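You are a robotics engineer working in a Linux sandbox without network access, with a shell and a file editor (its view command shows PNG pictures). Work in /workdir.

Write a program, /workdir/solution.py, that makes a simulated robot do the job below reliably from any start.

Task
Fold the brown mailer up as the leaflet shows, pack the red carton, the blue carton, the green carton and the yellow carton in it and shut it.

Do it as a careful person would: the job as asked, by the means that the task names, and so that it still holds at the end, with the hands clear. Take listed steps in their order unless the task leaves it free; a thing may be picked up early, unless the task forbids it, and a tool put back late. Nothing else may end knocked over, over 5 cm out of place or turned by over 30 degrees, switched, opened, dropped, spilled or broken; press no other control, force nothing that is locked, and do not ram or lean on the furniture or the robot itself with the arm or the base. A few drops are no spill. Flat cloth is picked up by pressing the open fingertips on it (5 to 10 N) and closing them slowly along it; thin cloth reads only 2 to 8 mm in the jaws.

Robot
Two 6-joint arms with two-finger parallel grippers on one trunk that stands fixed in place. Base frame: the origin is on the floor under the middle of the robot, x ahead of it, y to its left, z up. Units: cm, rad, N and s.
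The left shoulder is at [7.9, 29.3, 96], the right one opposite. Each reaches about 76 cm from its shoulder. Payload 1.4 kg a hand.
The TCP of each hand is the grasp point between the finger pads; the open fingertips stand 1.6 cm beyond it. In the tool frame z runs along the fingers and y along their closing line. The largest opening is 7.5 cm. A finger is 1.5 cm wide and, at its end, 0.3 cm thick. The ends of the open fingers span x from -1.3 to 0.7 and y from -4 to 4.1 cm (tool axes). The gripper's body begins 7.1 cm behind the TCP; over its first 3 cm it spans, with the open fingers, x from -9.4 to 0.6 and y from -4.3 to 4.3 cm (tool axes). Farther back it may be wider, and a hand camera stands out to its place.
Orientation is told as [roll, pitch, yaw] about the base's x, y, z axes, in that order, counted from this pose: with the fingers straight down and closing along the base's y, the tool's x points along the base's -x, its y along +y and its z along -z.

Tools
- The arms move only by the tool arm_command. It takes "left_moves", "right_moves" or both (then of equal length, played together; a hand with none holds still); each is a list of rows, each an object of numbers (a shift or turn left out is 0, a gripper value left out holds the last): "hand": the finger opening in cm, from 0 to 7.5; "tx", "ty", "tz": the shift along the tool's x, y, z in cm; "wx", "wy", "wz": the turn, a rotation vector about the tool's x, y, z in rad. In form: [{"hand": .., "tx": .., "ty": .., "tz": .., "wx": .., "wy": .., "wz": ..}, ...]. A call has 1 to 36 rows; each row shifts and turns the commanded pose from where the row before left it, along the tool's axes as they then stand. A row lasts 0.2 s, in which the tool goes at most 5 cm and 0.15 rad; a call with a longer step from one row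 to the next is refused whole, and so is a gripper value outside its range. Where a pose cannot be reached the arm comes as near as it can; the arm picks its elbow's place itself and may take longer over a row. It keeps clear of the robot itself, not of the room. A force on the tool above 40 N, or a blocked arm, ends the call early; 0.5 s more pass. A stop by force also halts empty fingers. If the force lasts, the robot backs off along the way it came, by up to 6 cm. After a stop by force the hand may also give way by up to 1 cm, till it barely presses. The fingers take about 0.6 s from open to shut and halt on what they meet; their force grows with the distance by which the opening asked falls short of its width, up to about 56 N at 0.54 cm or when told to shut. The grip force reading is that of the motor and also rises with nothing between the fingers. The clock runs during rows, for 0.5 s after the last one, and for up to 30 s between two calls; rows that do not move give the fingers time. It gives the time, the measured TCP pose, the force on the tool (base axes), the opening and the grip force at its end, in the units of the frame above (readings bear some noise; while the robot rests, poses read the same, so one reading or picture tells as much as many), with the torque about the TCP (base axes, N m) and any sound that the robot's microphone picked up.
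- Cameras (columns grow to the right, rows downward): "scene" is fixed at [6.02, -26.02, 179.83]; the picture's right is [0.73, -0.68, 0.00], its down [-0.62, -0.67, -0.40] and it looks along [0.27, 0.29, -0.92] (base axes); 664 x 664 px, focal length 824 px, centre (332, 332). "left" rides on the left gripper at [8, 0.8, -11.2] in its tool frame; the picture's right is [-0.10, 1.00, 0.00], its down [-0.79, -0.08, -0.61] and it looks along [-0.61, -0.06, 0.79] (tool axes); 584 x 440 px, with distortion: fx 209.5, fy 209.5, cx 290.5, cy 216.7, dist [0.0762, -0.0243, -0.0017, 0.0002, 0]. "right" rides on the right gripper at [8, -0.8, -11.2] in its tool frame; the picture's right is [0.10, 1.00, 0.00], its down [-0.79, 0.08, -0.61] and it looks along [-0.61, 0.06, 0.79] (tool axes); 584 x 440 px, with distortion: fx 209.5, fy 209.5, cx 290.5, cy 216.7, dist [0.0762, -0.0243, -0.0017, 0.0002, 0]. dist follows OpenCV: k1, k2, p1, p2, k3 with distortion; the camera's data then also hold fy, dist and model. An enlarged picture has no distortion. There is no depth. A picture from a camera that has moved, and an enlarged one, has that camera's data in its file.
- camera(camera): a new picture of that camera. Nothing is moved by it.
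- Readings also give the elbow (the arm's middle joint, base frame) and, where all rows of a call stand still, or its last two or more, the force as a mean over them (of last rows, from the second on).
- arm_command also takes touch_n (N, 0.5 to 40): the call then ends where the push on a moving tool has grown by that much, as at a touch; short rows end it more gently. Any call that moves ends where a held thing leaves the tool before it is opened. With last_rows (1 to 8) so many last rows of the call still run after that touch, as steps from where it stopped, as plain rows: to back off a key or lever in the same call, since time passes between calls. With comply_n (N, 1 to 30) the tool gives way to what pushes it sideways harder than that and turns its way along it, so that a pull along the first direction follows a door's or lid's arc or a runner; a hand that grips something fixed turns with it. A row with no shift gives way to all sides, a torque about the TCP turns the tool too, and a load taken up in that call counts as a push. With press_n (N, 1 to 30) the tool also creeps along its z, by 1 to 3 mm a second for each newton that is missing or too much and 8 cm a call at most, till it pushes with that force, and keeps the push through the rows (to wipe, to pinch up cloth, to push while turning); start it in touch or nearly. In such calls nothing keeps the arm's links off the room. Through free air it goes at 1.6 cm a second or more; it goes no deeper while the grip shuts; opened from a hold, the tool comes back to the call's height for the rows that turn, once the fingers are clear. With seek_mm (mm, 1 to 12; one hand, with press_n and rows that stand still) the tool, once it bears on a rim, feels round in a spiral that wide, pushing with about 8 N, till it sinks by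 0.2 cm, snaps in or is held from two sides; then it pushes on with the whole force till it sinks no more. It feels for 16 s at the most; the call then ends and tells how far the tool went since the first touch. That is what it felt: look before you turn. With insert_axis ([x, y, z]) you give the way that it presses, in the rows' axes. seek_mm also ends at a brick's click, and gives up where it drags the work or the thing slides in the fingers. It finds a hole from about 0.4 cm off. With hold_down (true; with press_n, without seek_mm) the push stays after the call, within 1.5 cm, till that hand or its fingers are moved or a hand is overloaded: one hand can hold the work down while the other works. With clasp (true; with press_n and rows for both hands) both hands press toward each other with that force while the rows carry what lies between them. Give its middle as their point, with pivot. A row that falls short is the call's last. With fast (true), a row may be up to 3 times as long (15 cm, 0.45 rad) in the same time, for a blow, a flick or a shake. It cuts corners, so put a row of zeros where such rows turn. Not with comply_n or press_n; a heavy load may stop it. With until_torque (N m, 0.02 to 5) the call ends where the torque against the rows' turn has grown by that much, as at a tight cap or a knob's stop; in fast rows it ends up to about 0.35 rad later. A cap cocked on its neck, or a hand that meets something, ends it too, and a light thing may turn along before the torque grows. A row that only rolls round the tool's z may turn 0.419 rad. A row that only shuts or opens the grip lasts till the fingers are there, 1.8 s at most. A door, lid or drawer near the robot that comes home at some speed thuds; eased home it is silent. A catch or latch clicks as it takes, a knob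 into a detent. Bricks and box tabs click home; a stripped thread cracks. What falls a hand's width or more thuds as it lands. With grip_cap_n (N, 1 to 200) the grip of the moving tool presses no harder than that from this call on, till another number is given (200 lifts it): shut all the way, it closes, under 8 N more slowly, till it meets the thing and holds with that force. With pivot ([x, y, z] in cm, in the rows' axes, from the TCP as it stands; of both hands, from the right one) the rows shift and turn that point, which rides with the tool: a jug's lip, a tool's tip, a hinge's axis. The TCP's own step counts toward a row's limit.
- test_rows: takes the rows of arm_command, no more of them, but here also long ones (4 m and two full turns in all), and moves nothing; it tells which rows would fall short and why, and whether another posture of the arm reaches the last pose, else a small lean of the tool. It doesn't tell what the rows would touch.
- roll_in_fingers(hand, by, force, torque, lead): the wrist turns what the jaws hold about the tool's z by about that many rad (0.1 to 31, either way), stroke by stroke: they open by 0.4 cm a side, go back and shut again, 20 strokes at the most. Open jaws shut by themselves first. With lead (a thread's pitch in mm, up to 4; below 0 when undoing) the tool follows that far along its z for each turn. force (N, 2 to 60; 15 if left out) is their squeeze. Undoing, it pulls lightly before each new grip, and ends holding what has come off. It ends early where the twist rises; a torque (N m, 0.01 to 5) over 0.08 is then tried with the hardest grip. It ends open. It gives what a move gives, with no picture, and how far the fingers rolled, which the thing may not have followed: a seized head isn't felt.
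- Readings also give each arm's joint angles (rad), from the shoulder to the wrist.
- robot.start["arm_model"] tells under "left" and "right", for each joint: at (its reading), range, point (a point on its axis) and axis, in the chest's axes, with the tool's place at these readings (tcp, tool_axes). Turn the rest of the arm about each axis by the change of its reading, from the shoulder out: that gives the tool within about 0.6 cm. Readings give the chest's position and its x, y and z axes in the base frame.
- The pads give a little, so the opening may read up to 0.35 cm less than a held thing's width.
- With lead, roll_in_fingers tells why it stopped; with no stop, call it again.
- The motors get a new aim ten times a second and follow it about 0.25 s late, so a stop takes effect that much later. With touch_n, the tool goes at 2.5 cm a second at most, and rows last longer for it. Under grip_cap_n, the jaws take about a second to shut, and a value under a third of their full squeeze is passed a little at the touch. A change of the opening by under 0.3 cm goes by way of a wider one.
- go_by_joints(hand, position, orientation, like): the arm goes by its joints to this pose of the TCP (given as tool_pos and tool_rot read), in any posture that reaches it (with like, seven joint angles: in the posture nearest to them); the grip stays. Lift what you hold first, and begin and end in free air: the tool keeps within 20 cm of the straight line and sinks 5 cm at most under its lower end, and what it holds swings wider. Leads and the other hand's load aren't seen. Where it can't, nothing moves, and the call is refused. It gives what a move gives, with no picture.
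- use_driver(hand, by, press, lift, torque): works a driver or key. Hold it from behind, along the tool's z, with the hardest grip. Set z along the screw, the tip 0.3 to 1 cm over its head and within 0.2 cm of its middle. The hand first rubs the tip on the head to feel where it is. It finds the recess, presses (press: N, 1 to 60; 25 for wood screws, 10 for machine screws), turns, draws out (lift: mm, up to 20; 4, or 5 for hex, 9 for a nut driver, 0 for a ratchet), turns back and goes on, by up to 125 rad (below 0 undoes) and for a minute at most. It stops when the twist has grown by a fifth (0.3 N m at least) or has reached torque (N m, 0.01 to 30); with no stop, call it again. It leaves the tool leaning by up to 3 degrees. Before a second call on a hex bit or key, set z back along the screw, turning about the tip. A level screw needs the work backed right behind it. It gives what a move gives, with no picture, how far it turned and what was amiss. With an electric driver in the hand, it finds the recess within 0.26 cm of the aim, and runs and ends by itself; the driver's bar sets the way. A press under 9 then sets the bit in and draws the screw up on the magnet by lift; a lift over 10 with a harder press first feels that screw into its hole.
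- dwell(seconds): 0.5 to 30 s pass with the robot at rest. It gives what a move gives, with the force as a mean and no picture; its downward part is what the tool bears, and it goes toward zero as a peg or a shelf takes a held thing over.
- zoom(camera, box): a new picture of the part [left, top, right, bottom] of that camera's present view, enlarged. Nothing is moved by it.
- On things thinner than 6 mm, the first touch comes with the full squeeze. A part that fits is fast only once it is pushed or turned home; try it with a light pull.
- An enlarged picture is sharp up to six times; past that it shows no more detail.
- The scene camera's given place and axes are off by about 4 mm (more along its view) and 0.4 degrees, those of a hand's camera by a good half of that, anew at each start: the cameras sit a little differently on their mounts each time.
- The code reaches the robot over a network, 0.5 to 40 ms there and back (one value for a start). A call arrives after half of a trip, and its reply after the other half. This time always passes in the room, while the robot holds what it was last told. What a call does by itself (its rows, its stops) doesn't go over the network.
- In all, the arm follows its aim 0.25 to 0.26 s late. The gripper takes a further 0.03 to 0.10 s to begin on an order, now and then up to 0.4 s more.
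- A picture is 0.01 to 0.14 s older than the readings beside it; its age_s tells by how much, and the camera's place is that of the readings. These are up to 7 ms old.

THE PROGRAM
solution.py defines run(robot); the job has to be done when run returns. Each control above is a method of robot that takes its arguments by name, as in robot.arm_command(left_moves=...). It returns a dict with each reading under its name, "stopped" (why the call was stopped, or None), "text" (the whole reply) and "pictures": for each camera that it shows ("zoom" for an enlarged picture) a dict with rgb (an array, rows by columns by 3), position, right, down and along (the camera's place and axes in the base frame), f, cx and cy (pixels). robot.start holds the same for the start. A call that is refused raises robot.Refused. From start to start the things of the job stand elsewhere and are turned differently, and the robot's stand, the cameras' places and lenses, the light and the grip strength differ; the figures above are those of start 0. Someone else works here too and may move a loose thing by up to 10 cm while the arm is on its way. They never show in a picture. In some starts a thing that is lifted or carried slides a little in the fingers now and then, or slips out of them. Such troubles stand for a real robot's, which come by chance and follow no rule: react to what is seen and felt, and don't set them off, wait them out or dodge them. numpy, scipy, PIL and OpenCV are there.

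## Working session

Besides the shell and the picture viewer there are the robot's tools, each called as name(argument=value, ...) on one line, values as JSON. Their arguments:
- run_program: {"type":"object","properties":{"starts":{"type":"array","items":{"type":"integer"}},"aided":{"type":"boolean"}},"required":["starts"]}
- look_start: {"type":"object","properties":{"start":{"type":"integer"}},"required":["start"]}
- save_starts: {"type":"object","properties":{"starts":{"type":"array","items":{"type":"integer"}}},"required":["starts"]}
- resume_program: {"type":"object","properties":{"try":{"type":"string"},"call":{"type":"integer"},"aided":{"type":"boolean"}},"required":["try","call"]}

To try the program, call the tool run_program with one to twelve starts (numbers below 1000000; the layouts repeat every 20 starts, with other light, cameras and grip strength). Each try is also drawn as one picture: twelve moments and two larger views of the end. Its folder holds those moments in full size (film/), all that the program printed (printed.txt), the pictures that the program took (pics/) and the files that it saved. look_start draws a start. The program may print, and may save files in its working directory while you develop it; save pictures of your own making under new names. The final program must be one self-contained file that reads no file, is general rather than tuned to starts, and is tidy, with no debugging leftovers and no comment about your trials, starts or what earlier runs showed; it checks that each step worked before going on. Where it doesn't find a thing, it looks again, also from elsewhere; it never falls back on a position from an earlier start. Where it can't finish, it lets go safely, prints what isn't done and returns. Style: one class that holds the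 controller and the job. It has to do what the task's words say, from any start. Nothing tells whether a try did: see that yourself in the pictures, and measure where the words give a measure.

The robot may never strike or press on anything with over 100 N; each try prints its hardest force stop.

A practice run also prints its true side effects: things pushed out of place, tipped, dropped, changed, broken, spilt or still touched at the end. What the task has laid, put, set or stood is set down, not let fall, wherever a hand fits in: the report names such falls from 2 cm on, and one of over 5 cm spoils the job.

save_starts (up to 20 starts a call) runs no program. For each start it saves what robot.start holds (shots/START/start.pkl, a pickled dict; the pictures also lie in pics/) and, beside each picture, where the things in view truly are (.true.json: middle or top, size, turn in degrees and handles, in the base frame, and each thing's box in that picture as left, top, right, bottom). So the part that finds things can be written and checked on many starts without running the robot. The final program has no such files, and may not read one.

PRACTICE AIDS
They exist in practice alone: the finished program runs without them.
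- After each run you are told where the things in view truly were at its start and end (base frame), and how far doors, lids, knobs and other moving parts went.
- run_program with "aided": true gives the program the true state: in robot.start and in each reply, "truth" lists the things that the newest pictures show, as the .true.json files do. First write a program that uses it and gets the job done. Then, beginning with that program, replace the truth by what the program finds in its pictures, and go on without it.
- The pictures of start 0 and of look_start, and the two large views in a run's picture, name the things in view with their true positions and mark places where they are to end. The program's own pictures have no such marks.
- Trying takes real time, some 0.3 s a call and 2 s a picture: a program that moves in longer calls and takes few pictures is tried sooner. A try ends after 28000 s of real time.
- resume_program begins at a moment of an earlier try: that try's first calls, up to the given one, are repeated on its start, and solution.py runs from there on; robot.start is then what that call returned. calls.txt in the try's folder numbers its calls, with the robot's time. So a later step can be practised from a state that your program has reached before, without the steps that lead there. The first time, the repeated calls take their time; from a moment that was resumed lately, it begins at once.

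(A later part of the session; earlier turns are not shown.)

```bash
cd /workdir && ls && wc -l src/*.py && cat src/build.py && cat dev/sum.py
```

```text
dev
pics
runs
shots
solution.py
src
src_v074
src_v076
src_v077
start0
   192 src/a_head.py
   119 src/a_model.py
   273 src/a_see.py
   266 src/b_ctrl.py
    11 src/build.py
   198 src/c_see.py
   323 src/d_fold.py
   195 src/e_pack.py
   124 src/f_lid.py
   144 src/g_job.py
   149 src/z_dev.py
  1994 total
"""build.py [final | key=value ...]  (state=path embeds a saved state; x=file appends a file)"""
import sys,base64,pickle
def build(args):
    src=''.join(open('/workdir/src/'+f+'.py').read() for f in 'a_head a_model a_see b_ctrl c_see d_fold e_pack f_lid g_job'.split())
    if 'final' in args: return src
    src+=open('/workdir/src/z_dev.py').read()
    for a in args:
        k,v=a.split('=',1)
        src+='STATE=%r\n'%base64.b64encode(pickle.dumps(pickle.load(open(v,'rb'))['state']) if '/rec/' in v else open(v,'rb').read()).decode() if k=='state' else open(v).read() if k=='x' else a+'\n'
    return src
if __name__=='__main__': s=build(sys.argv[1:]); compile(s,'s','exec'); open('/workdir/solution.py','w').write(s)
"sum.py RUN [start..] : one compact summary per try"
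import sys,re,glob
for f in sorted(glob.glob('/workdir/runs/%s_*/log.txt'%sys.argv[1]),key=lambda f:int(re.search(r'start(\d+)',f)[1])):
    n=re.search(r'start(\d+)',f)[1]
    if sys.argv[2:] and n not in sys.argv[2:]: continue
    o=[]
    for l in open(f):
        if l.startswith('== MARK'): o.append('|%s@%s'%(l.split()[2],l.split()[4]))
        elif l.startswith('  look') and '[' in l:
            H=re.findall(r'\[(\w+)=(-?\d+)\]',l); H=H[:1] if H[0][1] in('89','90','91') and len(H)==3 else H
            for h,a in H:
                e=re.search(r' %s([+-]\d+\??)'%h,l.split('|')[-1])
                if a not in('0','-0'): o.append('%s%s'%(h,a)+('(%s)'%e[1] if e and abs(int(e[1].strip('?')))>3 else ''))
        elif 'GUARD' in l or 'WIDE' in l: o.append('<'+' '.join(l.split()).replace('WIDE look','W')[:70]+'>')
        elif '!!' in l:
            if 'thud' in l: o.append('THUD')
        elif l.startswith('  CAL'):
            w=l.split()
            if max(map(float,w[4].split(',')[:3]))>.12 or int(w[2])<10: o.append('<CAL %s %s %s>'%(w[1],w[2],w[4]))
        elif re.match(r'[a-z]|FAILED R|\w*Error|Stopped|The mailer',l): o.append('{'+re.sub(r'stopped in row \d+ |the |\(the read.*|; the comm.*|approached as far as the arm can: ','',l.strip())[:110]+'}')
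        elif l.startswith('END'): o.append('END '+' '.join(re.findall(r'box \S+|\b(?:Lid|T|[LR]w)=\S+',l)))
    p=[]
    for x in o:
        if x[0]=='{' and x in p: x='{"}'
        p.append(x)
    print('##',n,*p)
```

```bash
cd /workdir && cat src/d_fold.py
```

```text
    # ------------------------------------------------------------------ holding the mailer

    def press_down(self, s, u, v):
        """Holds the mailer by pressing a part of it on the table."""
        R, p = stance(inward=8), vec(u, v, CARD)
        if self.arm[s].holds == 'base' and np.linalg.norm(self.aim(s).p - p) < 1.2:
            return
        self.withdraw(s)
        self.approach(s, Way(p + 11 * Z + 2 * V, R, 0), Way(p + 3.5 * Z, R))
        self.go(s, Way(p), Way(force=-23 * Z), step=0.6)
        self.arm[s].holds = 'base'

    def pinch(self, s, part):
        """Shuts the fingers and checks that card is between them."""
        self.arm[s].holds = part
        self.go(s, Way(grip=0), wait=0.6, grip_cap_n=200)
        if not 0.12 < self.width(s) < 0.8:
            raise InterruptedError(f'the fingers missed the {part}')

    def carry(self, s, pose):
        """Slides the pinched mailer to a pose."""
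        way = self.aim(s)
        self.box = np.array(pose)
        self.go(s, way, step=0.8, carrying=True)

    def hold_front(self, s):
        """Holds the mailer in its place by its upright front wall."""
        if self.arm[s].holds == 'front' and self.width(s) > 0.12:
            return
        self.free_hands()
        R, hinge = stance(-90, 3, 42), vec(-HALF_U, 2.5, CARD / 2)
        p = arc(hinge, -U, Z, 3.5, self.fold['front'])
        self.approach(s, Way(vec(-6, 14, 12), stance(-70, inward=35), 4), Way(p + 4 * Z, R))
        self.go(s, Way(p), step=1.5)
        self.pinch(s, 'front')
        self.carry(s, self.work)
        self.go(s, Way(force=-12 * Z))
        self.look()

    def lid_grip(self, back, lid, out=0.0):
        """The pinch on the side of the lid, or `out` cm short of it, with the back wall and the lid at these angles."""
        R = stance(-90, inward=70)
        way = swung(Way(vec(HALF_U, 6.2, 8) - out * R[:, 2], R), BACK_HINGE + WALL * Z, turn(y=-lid))
        return swung(way, BACK_HINGE, turn(y=90 - back))

    def take_lid(self, s):
        """Pinches the upright lid from the side, just above its hinge."""
        angles = self.fold['back'], self.fold['lid']
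        self.approach(s, self.lid_grip(*angles, 11)._replace(grip=5))
        self.go(s, self.lid_grip(*angles), step=2)
        self.pinch(s, 'lid')

    def hold_lid(self, s, force):
        """Holds the mailer in its place by its upright lid, pressed down with some force."""
        if self.arm[s].holds == 'lid' and self.width(s) > 0.12 and self.fold['base'] < 8:
            return
        self.free_hands()
        self.take_lid(s)
        self.carry(s, self.work)
        self.go(s, Way(force=-force * Z))
        self.look()

    def free_hands(self):
        """Takes both hands off the mailer, and looks how it lies then."""
        busy = any(self.arm[s].way_out for s in SIDES)
        for s in self.leaving_order():
            self.withdraw(s)
        if busy:
            self.look()

    # ------------------------------------------------------------------ back and front walls

    def pry_ear(self, s, push):
        """Lifts a back ear off the table by the friction of a fingertip pushed against its edge."""
        def at(radius, angle):
            return arc(vec(7.3, EAR_V + 0.25, 0), V, Z, radius, angle)
        self.approach(s, Way(at(EAR + 0.8, 0) + 6 * Z, stance(), 0))
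        self.go(s, Way(at(EAR + 0.7, 0) + Z), step=2)
        self.go(s, Way(at(EAR + 0.5, 0)), Way(force=-4.5 * Z), step=0.4)
        self.move({s: [Way(at(EAR, 0), force=vec(0, -min(push, 8), -4.5))],
                   -s: [Way(force=vec(0, -0.35 * push, -24))]}, step=0.4, wait=0.4)
        self.go(s, *[Way(at(EAR, a), force=-np.interp(a, [27, 42], [push, 3.2]) * V)
                     for a in (7, 15, 22, 28, 35, 42)], step=0.35, wait=1)
        self.move({s: [Way(at(EAR + 1, 0) + 3.7 * Z, force=0 * Z)], -s: [Way(force=-23 * Z)]}, step=1)

    def lift_back(self, s, attempt):
        """Starts the back wall's crease by its ear, and draws the blank to its first place by it."""
        ear = ('back ear', s)
        self.press_down(-s, 6.5 if self.fold['back'] < 6 or self.fold[ear] < 10 else 3.5, 5)
        if self.fold[ear] < 10:
            return self.pry_ear(s, 10.5 + min(attempt, 4) / 2 if self.fold[ear] < 5 else 6)

        def lower_finger(p, R, grip):
            return Way(p - R[:, 1] * grip / 2, R, grip)

        def raised(angle):
            return swung(pinch, BACK_HINGE, turn(y=-angle))
        flat, start = stance(inward=30), max(self.fold['back'], 0)
        pinch = Way(arc(vec(7, EAR_V, CARD / 2), V, Z, 1.5, 60), stance(ahead=-15, inward=30))
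        pinch = pinch._replace(R=stance(ahead=self.strain(s, pinch) - 15 - start / 2, inward=30))
        self.go(-s, Way(force=-14 * Z))
        self.approach(s, lower_finger(vec(7, 14.8, 5), flat, 4))
        self.go(s, lower_finger(vec(7, 13.8, 0.35), flat, 4), step=1.5)
        self.go(s, lower_finger(vec(7, 12, 0.35), flat, 4),
                *[lower_finger(*raised(start)[:2], grip) for grip in (4, 3, 2, 1, 0)], step=0.8)
        self.pinch(s, 'ear')
        self.withdraw(-s)
        self.go(s, *map(raised, np.linspace(start + 10, 68, 6)), step=0.6, wait=4, carrying=True)
        self.go(s, *map(raised, (57, 46, 36)), step=0.8, carrying=True)
        self.fold.update({'back': 32, ear: 55})
        self.box = self.box + vec(0, -1.4, 7) * s
        self.look()
        p, R, _, _ = self.aim(s)
        self.arm[s].way_out = [Way(p - 7 * R[:, 2])]
        self.carry(s, self.first_place(self.work))
        self.fold.update({'back': 29, ear: 32})

    def flatten_ear(self, s):
        """Presses a back ear outward, so that it does not prop the back wall up."""
        ear, back = ('back ear', s), self.fold['back']
        self.press_down(-s, 0, 16.8)
        hinge, inside = arc(BACK_HINGE + EAR_V * V, U, Z, 2.2, back), arc(0, Z, -U, 1, back)
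        ways = [Way(arc(hinge, V, inside, 3.6, a)) for a in np.linspace(self.fold[ear] + 35, 0, 4)]
        self.approach(s, Way(ways[0].p + 5 * Z, stance(ahead=back / 2), 0))
        self.go(s, *ways, Way(force=-1.5 * inside), step=1, wait=2)
        self.arm[s].way_out = [Way(ways[-1].p + vec(-2, 4, 5))]
        self.withdraw(s)
        self.fold[ear] = 20

    def crease(self, s, wall, touch, angle):
        """Presses a wall down to an angle, as hard as it takes, and keeps it there while the crease sets.

        `touch` gives the fingertip's waypoint for a distance from the hinge and an angle.
        """
        end, force, held, reached = END[wall], 5, 0, 137
        for _ in range(13):
            goal = min(reached + 4, angle)
            way = touch(4.6, goal)
            self.go(s, way._replace(force=vec(-end * (0.8 + 0.15 * force), 0, -force)), step=1, wait=1)
            u, _, z = arc(0, end * U, Z, 4.6, goal) + self.tip(s) - way.p
            reached = np.degrees(np.arctan2(z, end * u))
            force = np.clip(force + np.interp(angle - reached, [-3, 0, 4.5], [-9, 0, 7]), 0, 30)
            held += reached > angle - 2
            if held == 4:
                break

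    def fold_back(self, s, angle):
        """Folds the back wall far over, so that it springs back to upright."""
        def touch(radius, angle, force=0.0, v=-3, inward=8, ahead=-6):
            normal = arc(0, Z, -U, 1, angle)
            p = arc(BACK_HINGE + v * V, U, Z, radius, angle) + 0.6 * U - CARD / 2 * normal
            return Way(p, stance(0, ahead, inward), 0, force * normal)
        for side in SIDES:
            if self.fold['back ear', side] > 36:
                self.withdraw(side)
                self.flatten_ear(side)
        self.press_down(-s, 0, 16.8)
        self.look()
        start = self.fold['back'] + 0.7 * self.fold['lid'] - 13
        self.approach(s, touch(17, start + 20, 0, 18, 50, 25), touch(17, start, 0, 13, 50, 28))
        self.go(s, touch(17, start, 0, 5.8, 50, 28), step=2.5)
        self.go(s, *[touch(17, a, 0, 5.8, 50, (110 - a) / 3.3) for a in np.linspace(start, 86, 5)[1:]], step=1.5)
        self.arm[s].way_out = [Way(vec(11, 5, 11), stance(inward=25)), Way(vec(10, 19, 13))]
        self.go(s, touch(16, 88, 0, 2, 35, -3), touch(11, 90, 0, -2, 28, -4), step=1.5)
        crank = [touch(9.5, 95, 1, -3, 24, -4), touch(9, 102, 1.8, -3, 18, -3), touch(9, 112, 2, -3, 12, -3),
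                 touch(8.5, 122, 2.2), touch(7, 131, 2.5), touch(4.9, 137, 4)]
        self.go(s, *crank, step=1)
        self.crease(s, 'back', touch, angle)
        self.go(s, *[way._replace(force=0 * Z) for way in crank[::-1]], touch(10, 82, 0, 0, 22, 0), step=1.2)
        self.fold.update({'back': 86, ('back ear', LEFT): -25, ('back ear', RIGHT): -25})

    def lift_front(self, s):
        """Starts the front wall's crease.  The other hand tips the mailer back, so that it can be pinched."""
        def grip(slope, angle, out=0):
            hinge = arc(BACK_HINGE + 3.5 * V, -U, Z, 2 * HALF_U, slope)
            R = stance(-90, 90 - max(angle, 52), 20)
            return Way(arc(hinge, -U, Z, 3.2, angle) - out * R[:, 2], R)
        self.hold_lid(-s, 0)
        self.go(-s, *[self.lid_grip(angle, self.fold['lid']) for angle in (76, 64, 52)], step=0.8, carrying=True)
        self.arm[-s].way_out = [self.lid_grip(52, self.fold['lid'], 11)]
        self.fold.update({'base': 20, 'back': 75})
        self.look()
        slope = self.fold['base']
        start = slope + self.fold['front']
        self.approach(s, Way(vec(-8, 15, 15), stance(-60, 20, 25), 7), grip(slope, start, 4.5))
        self.go(s, grip(slope, start), step=1.2)
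        self.pinch(s, 'front')
        self.withdraw(-s)
        self.go(s, grip(slope, 52), grip(slope / 2, 65), grip(7, 77), grip(4, 90), grip(2, 102),
                step=0.8, wait=2.5, carrying=True)
        self.go(s, grip(1, 85), grip(0, 70), grip(0, 58), step=0.9, carrying=True)
        self.arm[s].way_out = [grip(0, 60, 5), Way(vec(-8, 15, 13), stance(-60, 15, 25))]
        self.fold.update({'front': 52, 'base': 0})
        self.carry(s, self.work)

    def fold_front(self, s, angle):
        """Folds the front wall far over, so that it springs back to upright."""
        def touch(radius, angle, force=0.0):
            normal = arc(0, Z, U, 1, angle)
            p = arc(vec(-HALF_U, -3.5, CARD / 2), -U, Z, radius, angle) - 0.25 * U - CARD / 2 * normal + 0.2 * Z
            return Way(p, stance(-90, np.interp(angle, [55, 100], [20, 10]), 20), 0, force * normal)
        self.press_down(-s, 0, 16.8)
        self.look()
        rest = self.fold['front']
        start = touch(4.6, rest - 20)
        self.approach(s, Way(vec(-8, 14, 13), stance(-60, 15, 25), 0), Way(start.p + vec(0, 2, 6), start.R))
        self.go(s, start, step=2)
        self.go(s, *[touch(4.5, a, min((a - rest) / 12, 3.8)) for a in np.linspace(rest, 135, 5)], step=0.9)
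        self.fold['front'] = 133
        self.look()
        self.crease(s, 'front', touch, angle)
        self.go(s, *[touch(4.6, a) for a in (135, 110, 85, 65)], step=1.2)
        self.fold.update({'front': 86, ('front ear', LEFT): -25, ('front ear', RIGHT): -25})

    # ------------------------------------------------------------------ ears and side walls

    def fold_ear(self, s, wall, angle):
        """Pushes an ear round its hinge with the shut fingers."""
        end, ear = END[wall], (wall + ' ear', s)
        if wall == 'front':
            self.hold_front(-s)
        else:
            self.hold_lid(-s, 5)
        up = arc(0, end * U, Z, 1, self.fold[wall])
        inside = np.cross(up, end * V)
        hinge = vec(end * HALF_U, EAR_V, CARD / 2) + 1.9 * up

        def touch(a):
            p = arc(hinge, V, inside, 3.4, a) - arc(0, inside, -V, 0.5, a)
            if wall == 'front':
                return Way(p, stance(-90, inward=35), 0)
            return Way(p, turn(z=np.interp(a, [-30, 20, 120], [-8, 10, 55])) @ stance(inward=47), 0)

        def push(a):
            return touch(a)._replace(force=arc(0, inside, -V, 1.3, a))
        first = min(self.fold[ear], 60)
        start = touch(max(first - 25, -65))
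        self.approach(s, Way(start.p + vec(0, 5, 6), start.R, 0))
        self.go(s, Way(start.p + vec(end, 2.5, 1.5)), start, step=2)
        self.go(s, *map(push, np.linspace(first, angle, 8)), step=1, wait=3)
        self.go(s, touch(110)._replace(force=0 * Z), touch(80), touch(50), step=1.5)
        self.arm[s].way_out = [Way(touch(50).p + vec(0, 4, 5), touch(50).R)]
        self.fold[ear] = 75

    def square_back(self, s):
        """Sets the back wall upright and the lid in line with it, so that a side flap clears both ear and wing."""
        lid = self.fold['lid']
        self.take_lid(s)
        self.go(s, self.lid_grip(90, lid), self.lid_grip(90, -18 * (lid > 0)), step=0.6, wait=2, carrying=True)
        self.go(s, self.lid_grip(89, 0), step=0.6, carrying=True)
        self.arm[s].way_out = [self.lid_grip(89, 0, 11)]
        self.withdraw(s)
        self.fold.update({'back': 88, 'lid': 0})
        self.look()

    def raise_flap(self, s):
        """Creases a side flap upward.  The other hand lifts the mailer for the fingers to get under it."""
        self.hold_front(-s)
        held = self.aim(-s)
        self.approach(s, Way(vec(FLAP_U, 24, 6), stance(inward=48), 0))
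        self.go(-s, Way(force=0 * Z), swung(Way(held.p + 3 * Z, held.R), HALF_V * V, turn(x=-2.5)), step=1)
        self.go(s, Way(vec(FLAP_U, 22.5, 0.7)), Way(vec(FLAP_U, 19, 0.7)), step=1.2)
        self.go(-s, held, Way(force=-12 * Z), step=1)
        self.go(s, *[on_flap(a, a, 1.4) for a in (20, 40, 60, 78, 98)], step=1, wait=2)
        self.go(s, *[on_flap(a, a, 0) for a in (80, 60, 40)], step=1.5)
        self.arm[s].way_out = [Way(vec(FLAP_U, 22, 10))]
        self.fold.update({('outer', s): 48, ('front ear', s): 87, ('back ear', s): 85})

    def roll_wall(self, s):
        """Rolls the end of a raised side flap over the ears and down into the box."""
        def straddle(wall, end, force):
            inner = on_flap(wall, end, force)
            outer = arc(vec(FLAP_U, HALF_V, CARD / 2), V, Z, np.interp(end - wall, [55, 105, 165], [4.85, 3, 1.8]), wall)
            clear = np.interp(end - wall, [55, 80], [1.3, 0.33])
            return pads(inner.p, outer - arc(0, Z, -V, clear, wall), R[:, 2], inner.force * Z)
        for _ in range(2):
            if not 85 < self.fold['back'] < 91.5 - 0.45 * self.fold['lid']:
                self.square_back(s)
        R, rest, curl = stance(ahead=24), self.fold['outer', s], self.fold['top', s] + self.fold['inner', s]
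        if curl < 60:
            start = on_flap(rest - 10, rest + curl - 10, 0)
            self.approach(s, start._replace(p=start.p + vec(0, 6, 3)))
            self.go(s, *[on_flap(a, a + curl, 1.4) for a in np.linspace(rest - 10, 95, 4)], step=1)
            self.go(s, on_flap(90, max(120, 95 + curl), 2.3), step=0.7)
        else:
            start = straddle(rest - 8, rest + curl - 25, 0)
            self.approach(s, start._replace(p=start.p - 7 * start.R[:, 2]))
            self.go(s, start, *[straddle(a, a + curl - 12, 0) for a in np.linspace(rest, 90, 4)], step=1)
        for end in (145, 170, 195, 210, 225, 240, 250):
            if end > 80 + curl:
                self.go(s, straddle(90, end, 2.5), step=0.4)

    def seat_tab(self, s):
        """Squeezes a rolled wall, which brings its tab to the slot, and draws the pinch down until the tab clicks."""
        R, self.locking = stance(ahead=24), s
        for lift in (0.1, 0.3, 0.3):
            self.go(s, Way(vec(FLAP_U, 8.5, self.tip(s)[2] + lift), R, 0, 0 * Z), step=0.3, wait=0.8)
            if self.width(s) < 1.1:
                break
        for squeeze in (13, 7, 19):
            if s not in self.latched and self.width(s) < 1.1:
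                self.go(s, Way(force=0 * Z), Way(grip=1.4), wait=0.4)
                self.go(s, Way(vec(FLAP_U, 8.5, 2)), Way(grip=0), step=0.3, wait=0.8, grip_cap_n=squeeze)
            for part in (1, 1.5, 1.8):
                if s not in self.latched and self.tip(s)[2] > 1.1:
                    self.go(s, Way(force=-min(part * squeeze, 30) * Z), wait=0.6)
        self.go(s, Way(force=0 * Z))
        self.go(s, Way(grip=3), wait=0.4, grip_cap_n=200)
        self.fold.update({('outer', s): 90, ('top', s): 80, ('inner', s): 99,
                          ('front ear', s): 90, ('back ear', s): 90})

    def lock_side(self, s):
        """Rolls a side wall, unless that is done, and locks it."""
        self.hold_front(-s)
        ways = [Way(vec(-4, 18, 14), stance(ahead=24), 4), Way(vec(-4.6, 8.2, 10), stance(ahead=24))]
        if self.fold['top', s] + self.fold['inner', s] < 155:
            self.roll_wall(s)
        else:
            self.approach(s, *ways)
            self.go(s, Way(vec(FLAP_U, 8, 2.2)), step=1.2)
        self.seat_tab(s)
        self.arm[s].way_out = ways[::-1]
```

```bash
cd /workdir && cat src/e_pack.py src/f_lid.py src/g_job.py
```

```text
    # ------------------------------------------------------------------ cartons

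    def obstacles(self, but):
        """Blocks that a hand must keep out of: robot, leaflet, mailer and all cartons but one."""
        x, y = self.leaflet
        blocks = [BEAM] + [Block(vec(x + 10 + z / 4, y, 0), vec(20, LEAFLET + 1, z + 5)) for z in range(0, 30, 5)]
        blocks += [carton for colour, carton in self.cartons.items() if colour != but]
        if self.fold['back'] > 45:
            lid = self.box + (HALF_U - 0.4) * vec(cos(self.box[2]), sin(self.box[2]), 0)
            blocks += [Block(self.box, vec(11.5, 19, 6.3)), Block(lid, vec(2.5, 25.5, 15)), Block(lid, vec(3.5, 16, 21))]
        return blocks

    def room(self, s, way, colour):
        """How far a hand at a waypoint, with its load, is from everything but one carton."""
        p, R, grip, _ = self.to_base(s, way)
        load = corners(0, vec(CARTON[0], grip, CARTON[2]) / 2 * (self.arm[s].holds in COLOURS))
        points = p + np.r_[hand_points(grip), load] @ R.T
        return min(gap(points, block) for block in self.obstacles(colour))

    def route(self, s, start, goal, colour):
        """Waypoints that take a hand to a goal, round the side of the mailer if need be, and the room they leave."""
        def room(ways):
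            return min(self.room(s, between(a, b, part), colour)
                       for a, b in zip([start] + ways, ways) for part in (0.2, 0.4, 0.6, 0.8, 1))
        routes = [[goal]] + [[way._replace(p=vec(way.p[0], max(way.p[1], v), way.p[2])) for way in (start, goal)] + [goal]
                             for v in (17, 20, 23, 26)]
        return max(((ways, min(room(ways), 0.8)) for ways in routes), key=lambda pair: pair[1])

    def can_reach(self, s, way, colour, strain):
        """Whether a hand gets to a waypoint at a carton without winding up its wrist, touching or straining."""
        x, y, _ = self.to_base(s, way).R[:, 1]
        return (-165 < np.degrees(np.arctan2(-s * x, y)) < 80 and self.room(s, way, colour) > 0.3
                and self.strain(s, way) < strain
                and self.route(s, self.lookout(s), way._replace(p=way.p + 5 * Z), colour)[1] > 0)

    def grasp(self, s, colour, carton, packing):
        """The best grasp by which a hand can take a carton, if there is one.  Only some will do for packing."""
        middle = self.to_box(s, frame(carton.pose)[0]).p + max(carton.size[2] - 1.15, 0.8) * Z
        yaw = s * (carton.pose[2] - self.box[2])
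        if packing:
            choices = product((0,), (0,), (20, 12, 28, 35), (0, 180))
        else:
            choices = product((0, 15, -15), (0, 12, -12, 24, -24), (15, 30, 0, 40, 46, -15), (0, 180, 90, 270))
        for roll, skew, lean, side in choices:
            across = carton.size[0 if side % 180 else 1]
            if across > 6 and (roll or abs(skew) > 15):
                continue
            R = turn(z=yaw + side + skew) @ stance(0, lean, roll)
            for grip in (min(across + 2.6, 7.5), across + 1.2):
                way = Way(middle + abs(sin(roll)) * Z, R, grip)
                if self.can_reach(s, way, colour, 2 if packing else 5):
                    return way
        return None

    def pick(self, s, colour, grasp):
        """Grasps a carton where the hand's own camera shows it, and lifts it a little."""
        if grasp.p[1] < 0:
            self.park(-s)
        self.approach(s, *self.route(s, self.lookout(s), grasp._replace(p=grasp.p + 5 * Z), colour)[0])
        misfit, seen = self.see_carton(s, colour, self.cartons[colour])
        moved, doubt = seen.pose - self.cartons[colour].pose if seen else None, 1.8 if misfit < 0.2 else 3.5
        if not seen or np.linalg.norm(moved[:2]) > doubt or abs(sin(moved[2])) > 0.11 * doubt:
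            raise InterruptedError(f'the {colour} carton is not where it was')
        if misfit < 0.2:
            grasp = grasp._replace(p=self.to_box(s, frame(seen.pose)[0]).p + grasp.p[2] * Z)
        self.go(s, Way(grasp.p + 2.5 * Z), grasp, step=1.3)
        self.go(s, Way(grip=0), wait=0.8, grip_cap_n=25)
        if self.width(s) < 1.5:
            raise InterruptedError(f'the fingers missed the {colour} carton')
        self.arm[s].holds = colour
        lifted = Way(grasp.p + 3 * Z, grasp.R, self.width(s))
        self.go(s, Way(lifted.p), step=1.2, carrying=True)
        return lifted

    def bring(self, s, colour, start, goal, *onward):
        """Carries a carton low over the table to a goal, and on through further waypoints."""
        if goal.p[1] < 0:
            self.park(-s)
        ways = *self.route(s, start, goal._replace(grip=start.grip), colour)[0], *onward
        self.go(s, *[Way(way.p, way.R) for way in ways], step=2.5, carrying=True)

    def put_down(self, s, way):
        """Sets the held carton down and opens the fingers a little."""
        self.go(s, Way(way.p, way.R), step=0.7, carrying=True)
        self.go(s, Way(grip=min(self.width(s) + 0.85, 7.5)), wait=0.4, grip_cap_n=200)
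        self.arm[s].holds, self.arm[s].trail = None, []

    def shift_carton(self, colour, spots):
        """Moves a carton to the first of some spots where it can be picked up well for packing."""
        carton = self.cartons[colour]
        for s in self.hands_for(colour):
            grasp = self.grasp(s, colour, carton, False)
            for spot, spin in product(spots if grasp else (), (0, -30, 30, -60, 60, -90, 90)):
                there = Block(vec(*spot, carton.pose[2] + s * spin), carton.size)
                place = Way(self.to_box(s, frame(there.pose)[0]).p + (grasp.p[2] + 0.1) * Z,
                            turn(z=spin) @ grasp.R, grasp.grip)
                if (min(gap(block_points(there), block) for block in self.obstacles(colour)) > 1
                        and self.can_reach(s, place, colour, 3) and self.grasp(s, colour, there, True)):
                    self.bring(s, colour, self.pick(s, colour, grasp), place._replace(p=place.p + 3 * Z))
                    self.arm[s].way_out = [Way(place.p + 7 * Z)]
                    self.put_down(s, place)
                    self.cartons[colour] = there
                    return True
        return False

    def hands_for(self, colour):
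        """Both hands, the one on a carton's side of the mailer first."""
        return SIDES if self.to_box(LEFT, frame(self.cartons[colour].pose)[0]).p[1] > 0 else SIDES[::-1]

    def first_place(self, work):
        """Where the back wall is raised: short of the work place, and askew, if the leaflet leaves the hand no room."""
        x = np.clip(self.leaflet[0] - 27.5, 32, work[0])
        return vec(x, work[1], np.copysign(4 * max(x + 27.5 - self.leaflet[0], 0), self.box[2]))

    def in_the_way(self, block, work):
        """Whether the blank would meet a block on its way to a work place, or the hands there."""
        points = block_points(block)
        first = self.first_place(work)
        poses = (self.box + first) / 2, first, (first + work) / 2, work
        blocks = [Block(pose, size) for pose in poses for size in (vec(10.6, 41.2, 3), vec(19, 26.5, 3))]
        by_ear = self.to_base(self.lead, Way(vec(8.2, 14.4, 0))).p
        blocks += [Block(work, vec(7, 45, 3)), Block(vec(*by_ear[:2], self.box[2]), vec(5.5, 4, 3))]
        return min(gap(points, other) for other in blocks) < 0.5

    def choose_work_place(self):
        """Picks where to fold: well on the table, square to the robot and, if possible, clear of the cartons."""
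        nearest = max(37.0, self.box[0] - 4.5)
        places = [vec(min(x, self.leaflet[0] - 19), y, 0) for x in (nearest, nearest + 1.5)
                  for y in np.linspace(self.table[0, 1] + 17.5, self.table[1, 1] - 17.5, 15)]
        self.work = min(places, key=lambda place: place[0] + 0.05 * place[1] ** 2 + 0.1 * abs(place[1] - self.box[1])
                        + 4 * sum(self.in_the_way(carton, place) for carton in self.cartons.values()))

    def clear_away(self, colour):
        """Moves a carton out of the work place, to the nearest free spot."""
        carton, (origin, axes) = self.cartons[colour], frame(self.box)
        blank = [(origin + panel.outline @ axes.T)[:, :2].astype('f4') for panel in PANELS.values()]
        spots = [vec(x, y) for x, y in product(*[np.arange(low + 2.5, high - 2.4, 1.0) for low, high in self.table.T])
                 if max(cv2.pointPolygonTest(outline, (x, y), True) for outline in blank) < -4
                 and not self.in_the_way(Block(vec(x, y, 0), vec(7.5, 7.5, 2)), self.work)]
        return self.shift_carton(colour, sorted(spots, key=lambda spot: np.linalg.norm(spot - carton.pose[:2]))[:60])

    def is_packed(self, carton):
        u, v, _ = self.to_box(LEFT, frame(carton.pose)[0]).p
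        return abs(u) < 4.8 and abs(v) < 7.5

    def pack(self, colour):
        """Puts a carton in the next free quarter of the box, if it lies well for that."""
        carton = self.cartons[colour]
        for s in self.hands_for(colour):
            grasp = self.grasp(s, colour, carton, True)
            if grasp:
                break
        else:
            return False
        slots = [(2.2, 3.4, 16), (-1.8, 3.4, 2), (2.2, -3.4, 16), (-1.8, -3.4, 2)]
        for other in filter(self.is_packed, self.cartons.values()):
            taken = self.to_box(s, frame(other.pose)[0]).p[:2]
            slots.remove(min(slots, key=lambda slot: np.linalg.norm((taken - slot[:2]) * (1, 2))))
        u, v, ahead = slots[0]
        lean = np.degrees(np.arccos(-grasp.R[2, 2]))
        level, R, low = stance(-90, 0, lean), stance(-90, ahead, lean), grasp.p[2]
        beside, over = Way(vec(-1.5, 15.5, low + 7.3), level), Way(vec(min(u, -0.3), v, low + 7.3), R)
        self.bring(s, colour, self.pick(s, colour, grasp), Way(vec(-1.5, 16.5, low + 3), level), beside, over)
        self.arm[s].way_out = [Way(vec(u, v, low) + 4 * turn(y=-ahead) @ Z), over, beside]
        self.settle(s, Way(vec(u - 0.03 * ahead, v, low + 2.9)), step=1.2, carrying=True)
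        self.put_down(s, Way(vec(u, v, low + CARD + 0.35), R))
        self.cartons[colour] = Block(vec(*self.to_base(s, Way(vec(u, v, 0))).p[:2], self.box[2] + 90), carton.size)
        return True

    def fetch(self, colour):
        """Brings a carton beside the box, if it can be reached."""
        s = self.hands_for(colour)[0]
        return self.shift_carton(colour, [self.to_base(s, Way(vec(u, v, 0))).p[:2]
                                          for v in (16, 18) for u in (0, -3, 3, 12)])

    def make_way(self, colours):
        """Slides the box as little as it takes for a hand to reach one of some cartons."""
        def clearance(place):
            return min(gap(block_points(self.cartons[colour]), Block(place, vec(11, 18.5, 3))) for colour in colours)

        def helps(place):
            trial = copy(self)
            trial.box = place
            return (self.table[0, 1] + 13 < place[1] < self.table[1, 1] - 13
                    and place[0] > max(self.table[0, 0] + 7, 30)
                    and min(clearance(place), clearance((self.box + place) / 2)) > min(clearance(self.box), 0.5)
                    and any(trial.grasp(s, colour, self.cartons[colour], False) for s in SIDES for colour in colours))
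        shifts = sorted(product((-6, -3, 0, 3), (-8, -4, 0, 4, 8), (0,)), key=np.linalg.norm)[1:]
        self.work = next(filter(helps, self.box * (U + V) + shifts), None)
        if self.work is None:
            raise RuntimeError(f'the {colours[0]} carton cannot be reached')
        self.hold_front(self.near_hand())
        self.free_hands()
        self.find_cartons()

    # ------------------------------------------------------------------ the lid

    def lid_frame(self, angle):
        """The lid's hinge, the way along the lid from it, and the lid's inward normal."""
        slope = self.fold['back'] + angle
        return arc(BACK_HINGE, U, Z, WALL, self.fold['back']), arc(0, U, Z, 1, slope), arc(0, Z, -U, 1, slope)

    def curl(self, s, hinge, out, inside, R, radius, force, start, angle):
        """Folds a flap of the lid: one fingertip goes round with it, the other stays behind the lid."""
        def touch(a, push=0.0):
            give = np.interp(a, [0, 20, 100, 150], [0, 0.7, 0.7, 0]) * inside
            tip = arc(give, out, inside, radius, a) - arc(0, inside, -out, CARD / 2 + 0.35 * max(cos(a), 0), a)
            grip = max(tip @ inside + np.interp(a, [90, 130], [0.7, 0.2]), 0)
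            along = cos(a) * np.interp(a, [110, 140], [1, 0.3]) * inside - sin(a) * out
            return Way(hinge + tip - grip / 2 * inside, R, grip, push * along)
        self.go(s, Way(hinge + radius * out - 3.3 * inside, R, 0), step=2.5)
        extra = 0
        for a in (0, 16, 32, 48, 64):
            self.go(s, touch(a, (force + extra) * (a >= start)), step=0.8)
            while extra < 3 and a >= start and (touch(a).p - self.tip(s)) @ inside > 0.5:
                extra += 0.75
                self.go(s, touch(a, force + extra))
        self.go(s, *[touch(a, force) for a in np.linspace(80, angle, 4)], step=0.8, wait=4)
        self.go(s, *[touch(a) for a in np.linspace(angle, 45, 5)[1:]], step=1.5)
        self.arm[s].way_out.insert(0, Way(touch(45).p + 4 * out, R))

    def fold_tuck(self, s, angle):
        self.hold_lid(-s, 8)
        hinge, along, inside = self.lid_frame(self.fold['lid'])
        hinge = hinge + LID * along + 2 * V
        R = stance(-90, 90 - self.fold['back'] - self.fold['lid'], 25)
        self.approach(s, Way(vec(5, 18, 21), R, 0), Way(hinge + 7 * along - 3.3 * inside + 4 * V, R))
        self.curl(s, hinge, along, inside, R, 3.6, 4.2, self.fold['tuck'], angle)
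        self.fold['tuck'] = 60

    def fold_wing(self, s, angle):
        self.hold_front(-s)
        self.fold['back'] = 89
        hinge, along, inside = self.lid_frame(self.fold['lid'])
        hinge = hinge + 4 * along + WING_V * V
        R = stance(-90, 90 - self.fold['back'] - self.fold['lid'], 72)
        self.approach(s, Way(hinge + 9 * V - 3.3 * inside + Z, R, 0))
        self.curl(s, hinge, V, inside, R, 3.1, 2.5, self.fold['wing', s], angle)
        self.fold['wing', s] = 93

    def on_lid(self, angle, radius=6.5):
        """The place of a fingertip on the outside of the lid."""
        hinge, along, inside = self.lid_frame(angle)
        return hinge + radius * along - 0.25 * inside - 1.5 * V

    def astride(self, lid, tuck, radii, force):
        """The waypoint with one fingertip on the lid and one on the tuck, at some distances from their hinges."""
        hinge, along, inside = self.lid_frame(lid)
        on_tuck = arc(hinge + LID * along - 1.5 * V, along, inside, radii[1], tuck) - arc(0, inside, -along, 0.25, tuck)
        return pads(on_tuck, self.on_lid(lid, radii[0]), stance(inward=25)[:, 2], force)

    def lower_lid(self, s):
        """Creases the lid's hinge by bearing down on its far edge, so that the box does not slide."""
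        def on_edge(lid):
            return self.astride(lid, np.interp(lid, [10, 50], [108, 76]), (9.2, 2.3), -1.6 / sin(max(lid, 15)) * Z)
        if np.linalg.norm((self.box - self.work)[:2]) > 2:
            self.hold_front(-s)
        self.free_hands()
        place, rest = self.box, self.fold['lid']
        p, R, _, _ = on_edge(rest)
        self.approach(s, Way(vec(p[0], 16, p[2] + 6), R, 3.9), Way(p + 4.5 * Z))
        self.go(s, Way(p, force=-3 * Z), on_edge(rest), step=0.5)
        self.fold.update({'back': 90, 'lid': 22, 'tuck': 100})
        self.arm[s].way_out = [Way(vec(-1, -1.5, 19), grip=5), Way(vec(0, 16, 19))]
        self.go(s, on_edge(rest / 2 + 11), on_edge(22), step=0.6)
        self.look()
        if np.linalg.norm((self.box - place)[:2]) > 1.8:
            raise InterruptedError('the box slides instead')
        self.fold.update({'back': 90, 'lid': 31, 'tuck': 65})
        self.go(s, *map(on_edge, (32, 42, 52)), step=0.6, wait=3)

    def tuck_in(self, s):
        """Brings the lid down between two fingertips, one of which bends the tuck in behind the front wall.

        The lid is first pressed until it resists, or it would yield in place of the tuck.
        The other hand backs the box meanwhile.
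        """
        def on_both(lid, tuck, radius):
            _, along, inside = self.lid_frame(lid)
            push, spring = np.clip((tuck - 58) / 12, 0, 4.2), min(0.45 * (lid - rest), 15.5)
            force = arc(0, inside, -along, push, tuck) + (spring - push * (3.1 + LID * cos(tuck))) / 6.5 * inside
            return self.astride(lid, tuck, (6.5, radius), force)

        def on_lid_alone(lid, u, z, force):
            return pads(vec(u, -1.5, z), self.on_lid(lid), stance(inward=25)[:, 2], -force * Z)
        self.free_hands()
        behind, backing = 8.5 + 15 * cos(min(self.fold['back'], 90)), vec(HALF_U + 0.85, 0, 2.2)
        self.approach(-s, Way(vec(behind, 17, 10), stance(inward=58), 0), Way(vec(behind, 0, 2.2)))
        self.go(-s, Way(backing), step=0.8)
        rest, bent, trim = min(self.fold['back'] + self.fold['lid'] - 90, 52), self.fold['tuck'], np.zeros(3)
        self.fold['back'] = 90
        start = on_both(rest, bent, 3.2)
        start = swung(start, start.p - start.grip / 2 * start.R[:, 1], turn(y=-20))
        self.approach(s, Way(vec(start.p[0], 16, start.p[2] + 6), start.R, start.grip), Way(start.p + 5 * Z))
        self.go(s, Way(start.p), step=1.2)
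        for lid, tuck, radius in ((40, bent, 3.6), (48, bent + 4, 3.8), (48, 82, 3.8), (48, 94, 3.8), (48, 105, 3.7),
                                  (50, 113, 3.5), (55, 115, 3.1), (61, 115, 2.8), (67, 113, 2.8)):
            way = on_both(max(lid, rest), tuck, radius)
            self.arm[s].holds, self.arm[s].way_out = 'tuck', [Way(way.p + 9 * Z, grip=7.5), Way(way.p + vec(0, 18, 10))]
            for _ in range(3):
                self.move({s: [way._replace(force=way.force + trim)],
                           -s: [Way(backing, force=-max(way.force[0] + trim[0] - 1.5, 0) * U)]}, step=0.6)
                miss = (way.p - self.tip(s)) * (U + Z) + max(self.tip(-s)[0] - backing[0], 0) * U
                trim = np.clip(trim + 1.8 * miss, -2.5, 2.5)
                if np.linalg.norm(miss) < 0.2:
                    break
        self.move({s: [on_lid_alone(73, -5.6, 6.8, 2.5)], -s: [Way(backing, force=0 * Z)]}, step=0.3)
        self.go(s, on_lid_alone(79, -6.8, 7.5, 3), on_lid_alone(88, -7, 7.5, 4), step=0.6, wait=3)
        self.fold.update({'lid': 88, 'tuck': 90})

    def press_lid(self, s):
        """Presses the tucked-in lid home."""
        self.free_hands()
        R = stance(inward=10)
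        self.approach(s, Way(vec(-2, 16, 16), R, 0), Way(vec(-2, -1.5, 14)))
        self.go(s, Way(self.on_lid(62, 8)), step=1.5)
        self.go(s, Way(self.on_lid(90, 8), force=-3 * Z), Way(force=-8 * Z), step=0.6, wait=5)
        self.fold.update({'lid': 90, 'tuck': 90})

    # ------------------------------------------------------------------ the job

    def recover(self):
        """Lets go and takes both hands clear, from wherever trouble has left them."""
        for s in self.leaving_order():
            self.escape(s)

    def until(self, what, done, action, s, *hinges, tries=4):
        """Repeats an action of one hand until a look at some hinges shows that it has worked."""
        for attempt in range(tries):
            if done():
                return
            try:
                action(attempt)
                self.withdraw(s)
            except InterruptedError as trouble:
                print(f'{what}: {trouble}')
                self.recover()
            self.look(*hinges)
        if not done():
            raise RuntimeError(f'{what} did not work')

    def set_crease(self, s, hinge, action, angle, least, wanted, most):
        """Bends a hinge to an angle, and farther each time, until it comes to rest at `least` or more."""
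        def bend(attempt):
            nonlocal angle
            if attempt and self.fold[hinge] > least - 25:
                angle = min(angle + (wanted - self.fold[hinge]) / 0.62, most)
            action(angle)
        name = hinge if isinstance(hinge, str) else f'{NAME[hinge[1]]} {hinge[0]}'
        self.until(f'folding the {name}', lambda: self.fold[hinge] >= least, bend, s, hinge)

    def handle_carton(self, colour, action):
        """Does something with a carton and looks where it lies then.  Gives False if it is out of reach."""
        try:
            if not action(colour):
                return False
            self.free_hands()
            self.find_cartons([colour])
        except InterruptedError as trouble:
            print(f'moving the {colour} carton: {trouble}')
            self.recover()
            self.look()
            self.find_cartons()
        return True

    def make_room(self):
        self.free_hands()
        for colour in 5 * COLOURS:
            if self.in_the_way(self.cartons[colour], self.work):
                self.handle_carton(colour, self.clear_away)

    def near_hand(self):
        """The hand toward which the mailer lies or is turned."""
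        return LEFT if self.box[1] + 3 * self.box[2] > 0 else RIGHT

    def lead_hand(self):
        """The hand that gets at its back ear more easily."""
        def cost(s):
            pry = Way(vec(7.3, 15.5, 0.3), stance(inward=15), 4)
            return self.strain(s, pry) + self.to_base(s, pry).p[0] / 5 - 5 * min(self.room(s, pry, None), 1)
        return min(SIDES, key=cost)

    def raise_back(self):
        s = self.lead
        self.until('lifting the back wall', lambda: self.fold['back'] > 22,
                   lambda attempt: self.lift_back(s, attempt), s, 'back', ('back ear', s), tries=12)
        s = self.near_hand()
        self.set_crease(s, 'back', lambda angle: self.fold_back(s, angle), 151, 84.5, 88, 162)

    def raise_front(self):
        s = self.near_hand()
        self.until('lifting the front wall', lambda: self.fold['front'] > 30, lambda _: self.lift_front(s), s, 'front')
        s = self.near_hand()
        self.set_crease(s, 'front', lambda angle: self.fold_front(s, angle), 148, 84, 88, 162)

    def fold_ears(self):
        for s, wall in product(SIDES, END):
            self.set_crease(s, (wall + ' ear', s), lambda angle: self.fold_ear(s, wall, angle),
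                            140 + 5 * END[wall], 60, 78, 160)

    def fold_sides(self):
        for s in SIDES[::-1]:
            self.until(f'raising the {NAME[s]} wall', lambda: self.fold['outer', s] > 25, lambda _: self.raise_flap(s),
                       s, ('outer', s))
            self.until(f'locking the {NAME[s]} wall', lambda: s in self.latched, lambda _: self.lock_side(s),
                       s, ('outer', s), ('top', s), ('inner', s), tries=6)

    def pack_cartons(self):
        self.free_hands()
        self.find_cartons()
        for _ in range(24):
            waiting = sorted((colour for colour in COLOURS if not self.is_packed(self.cartons[colour])),
                             key=lambda colour: self.cartons[colour].pose[0])
            if not waiting:
                return
            if not any(self.handle_carton(colour, action) for action in (self.pack, self.fetch) for colour in waiting):
                self.make_way(waiting)
        raise RuntimeError('the cartons could not all be packed')

    def fold_flaps(self):
        self.set_crease(LEFT, 'tuck', lambda angle: self.fold_tuck(LEFT, angle), 96, 50, 58, 108)
        for s in SIDES:
            self.set_crease(s, ('wing', s), lambda angle: self.fold_wing(s, angle), 163, 85, 93, 170)

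    def shut(self):
        s = self.near_hand()
        self.until('lowering the lid', lambda: self.fold['lid'] > 18, lambda _: self.lower_lid(s), s, 'lid', 'tuck')
        self.until('tucking the lid in', lambda: self.fold['lid'] > 62, lambda _: self.tuck_in(s),
                   s, 'lid', 'tuck', tries=6)
        self.press_lid(s)
        self.withdraw(s)
        self.look('lid', 'tuck')
        if self.fold['lid'] < 86:
            raise InterruptedError('the lid has sprung open')

    def steps(self):
        return [('find the mailer and the cartons', self.survey), ('make room', self.make_room),
                ('raise the back wall', self.raise_back), ('raise the front wall', self.raise_front),
                ('fold the ears in', self.fold_ears), ('lock the side walls', self.fold_sides),
                ('pack the cartons', self.pack_cartons), ('fold the wings and the tuck', self.fold_flaps),
                ('shut the lid', self.shut)]

    def run(self):
        steps, setbacks = self.steps(), 0
        while steps and setbacks < 6:
            try:
                if setbacks:
                    self.recover()
                steps[0][1]()
                steps, setbacks = steps[1:], 0
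            except (InterruptedError, self.robot.Refused) as trouble:
                print(f'{steps[0][0]}: {trouble}')
                setbacks += 1
            except RuntimeError as trouble:
                print(f'Giving up: {trouble}.')
                break
        with suppress(RuntimeError, self.robot.Refused):
            self.recover()
        print(f'Not done: {", ".join(name for name, _ in steps)}.' if steps else 'The mailer is folded, packed and shut.')


def run(robot):
    MailerJob(robot).run()
```

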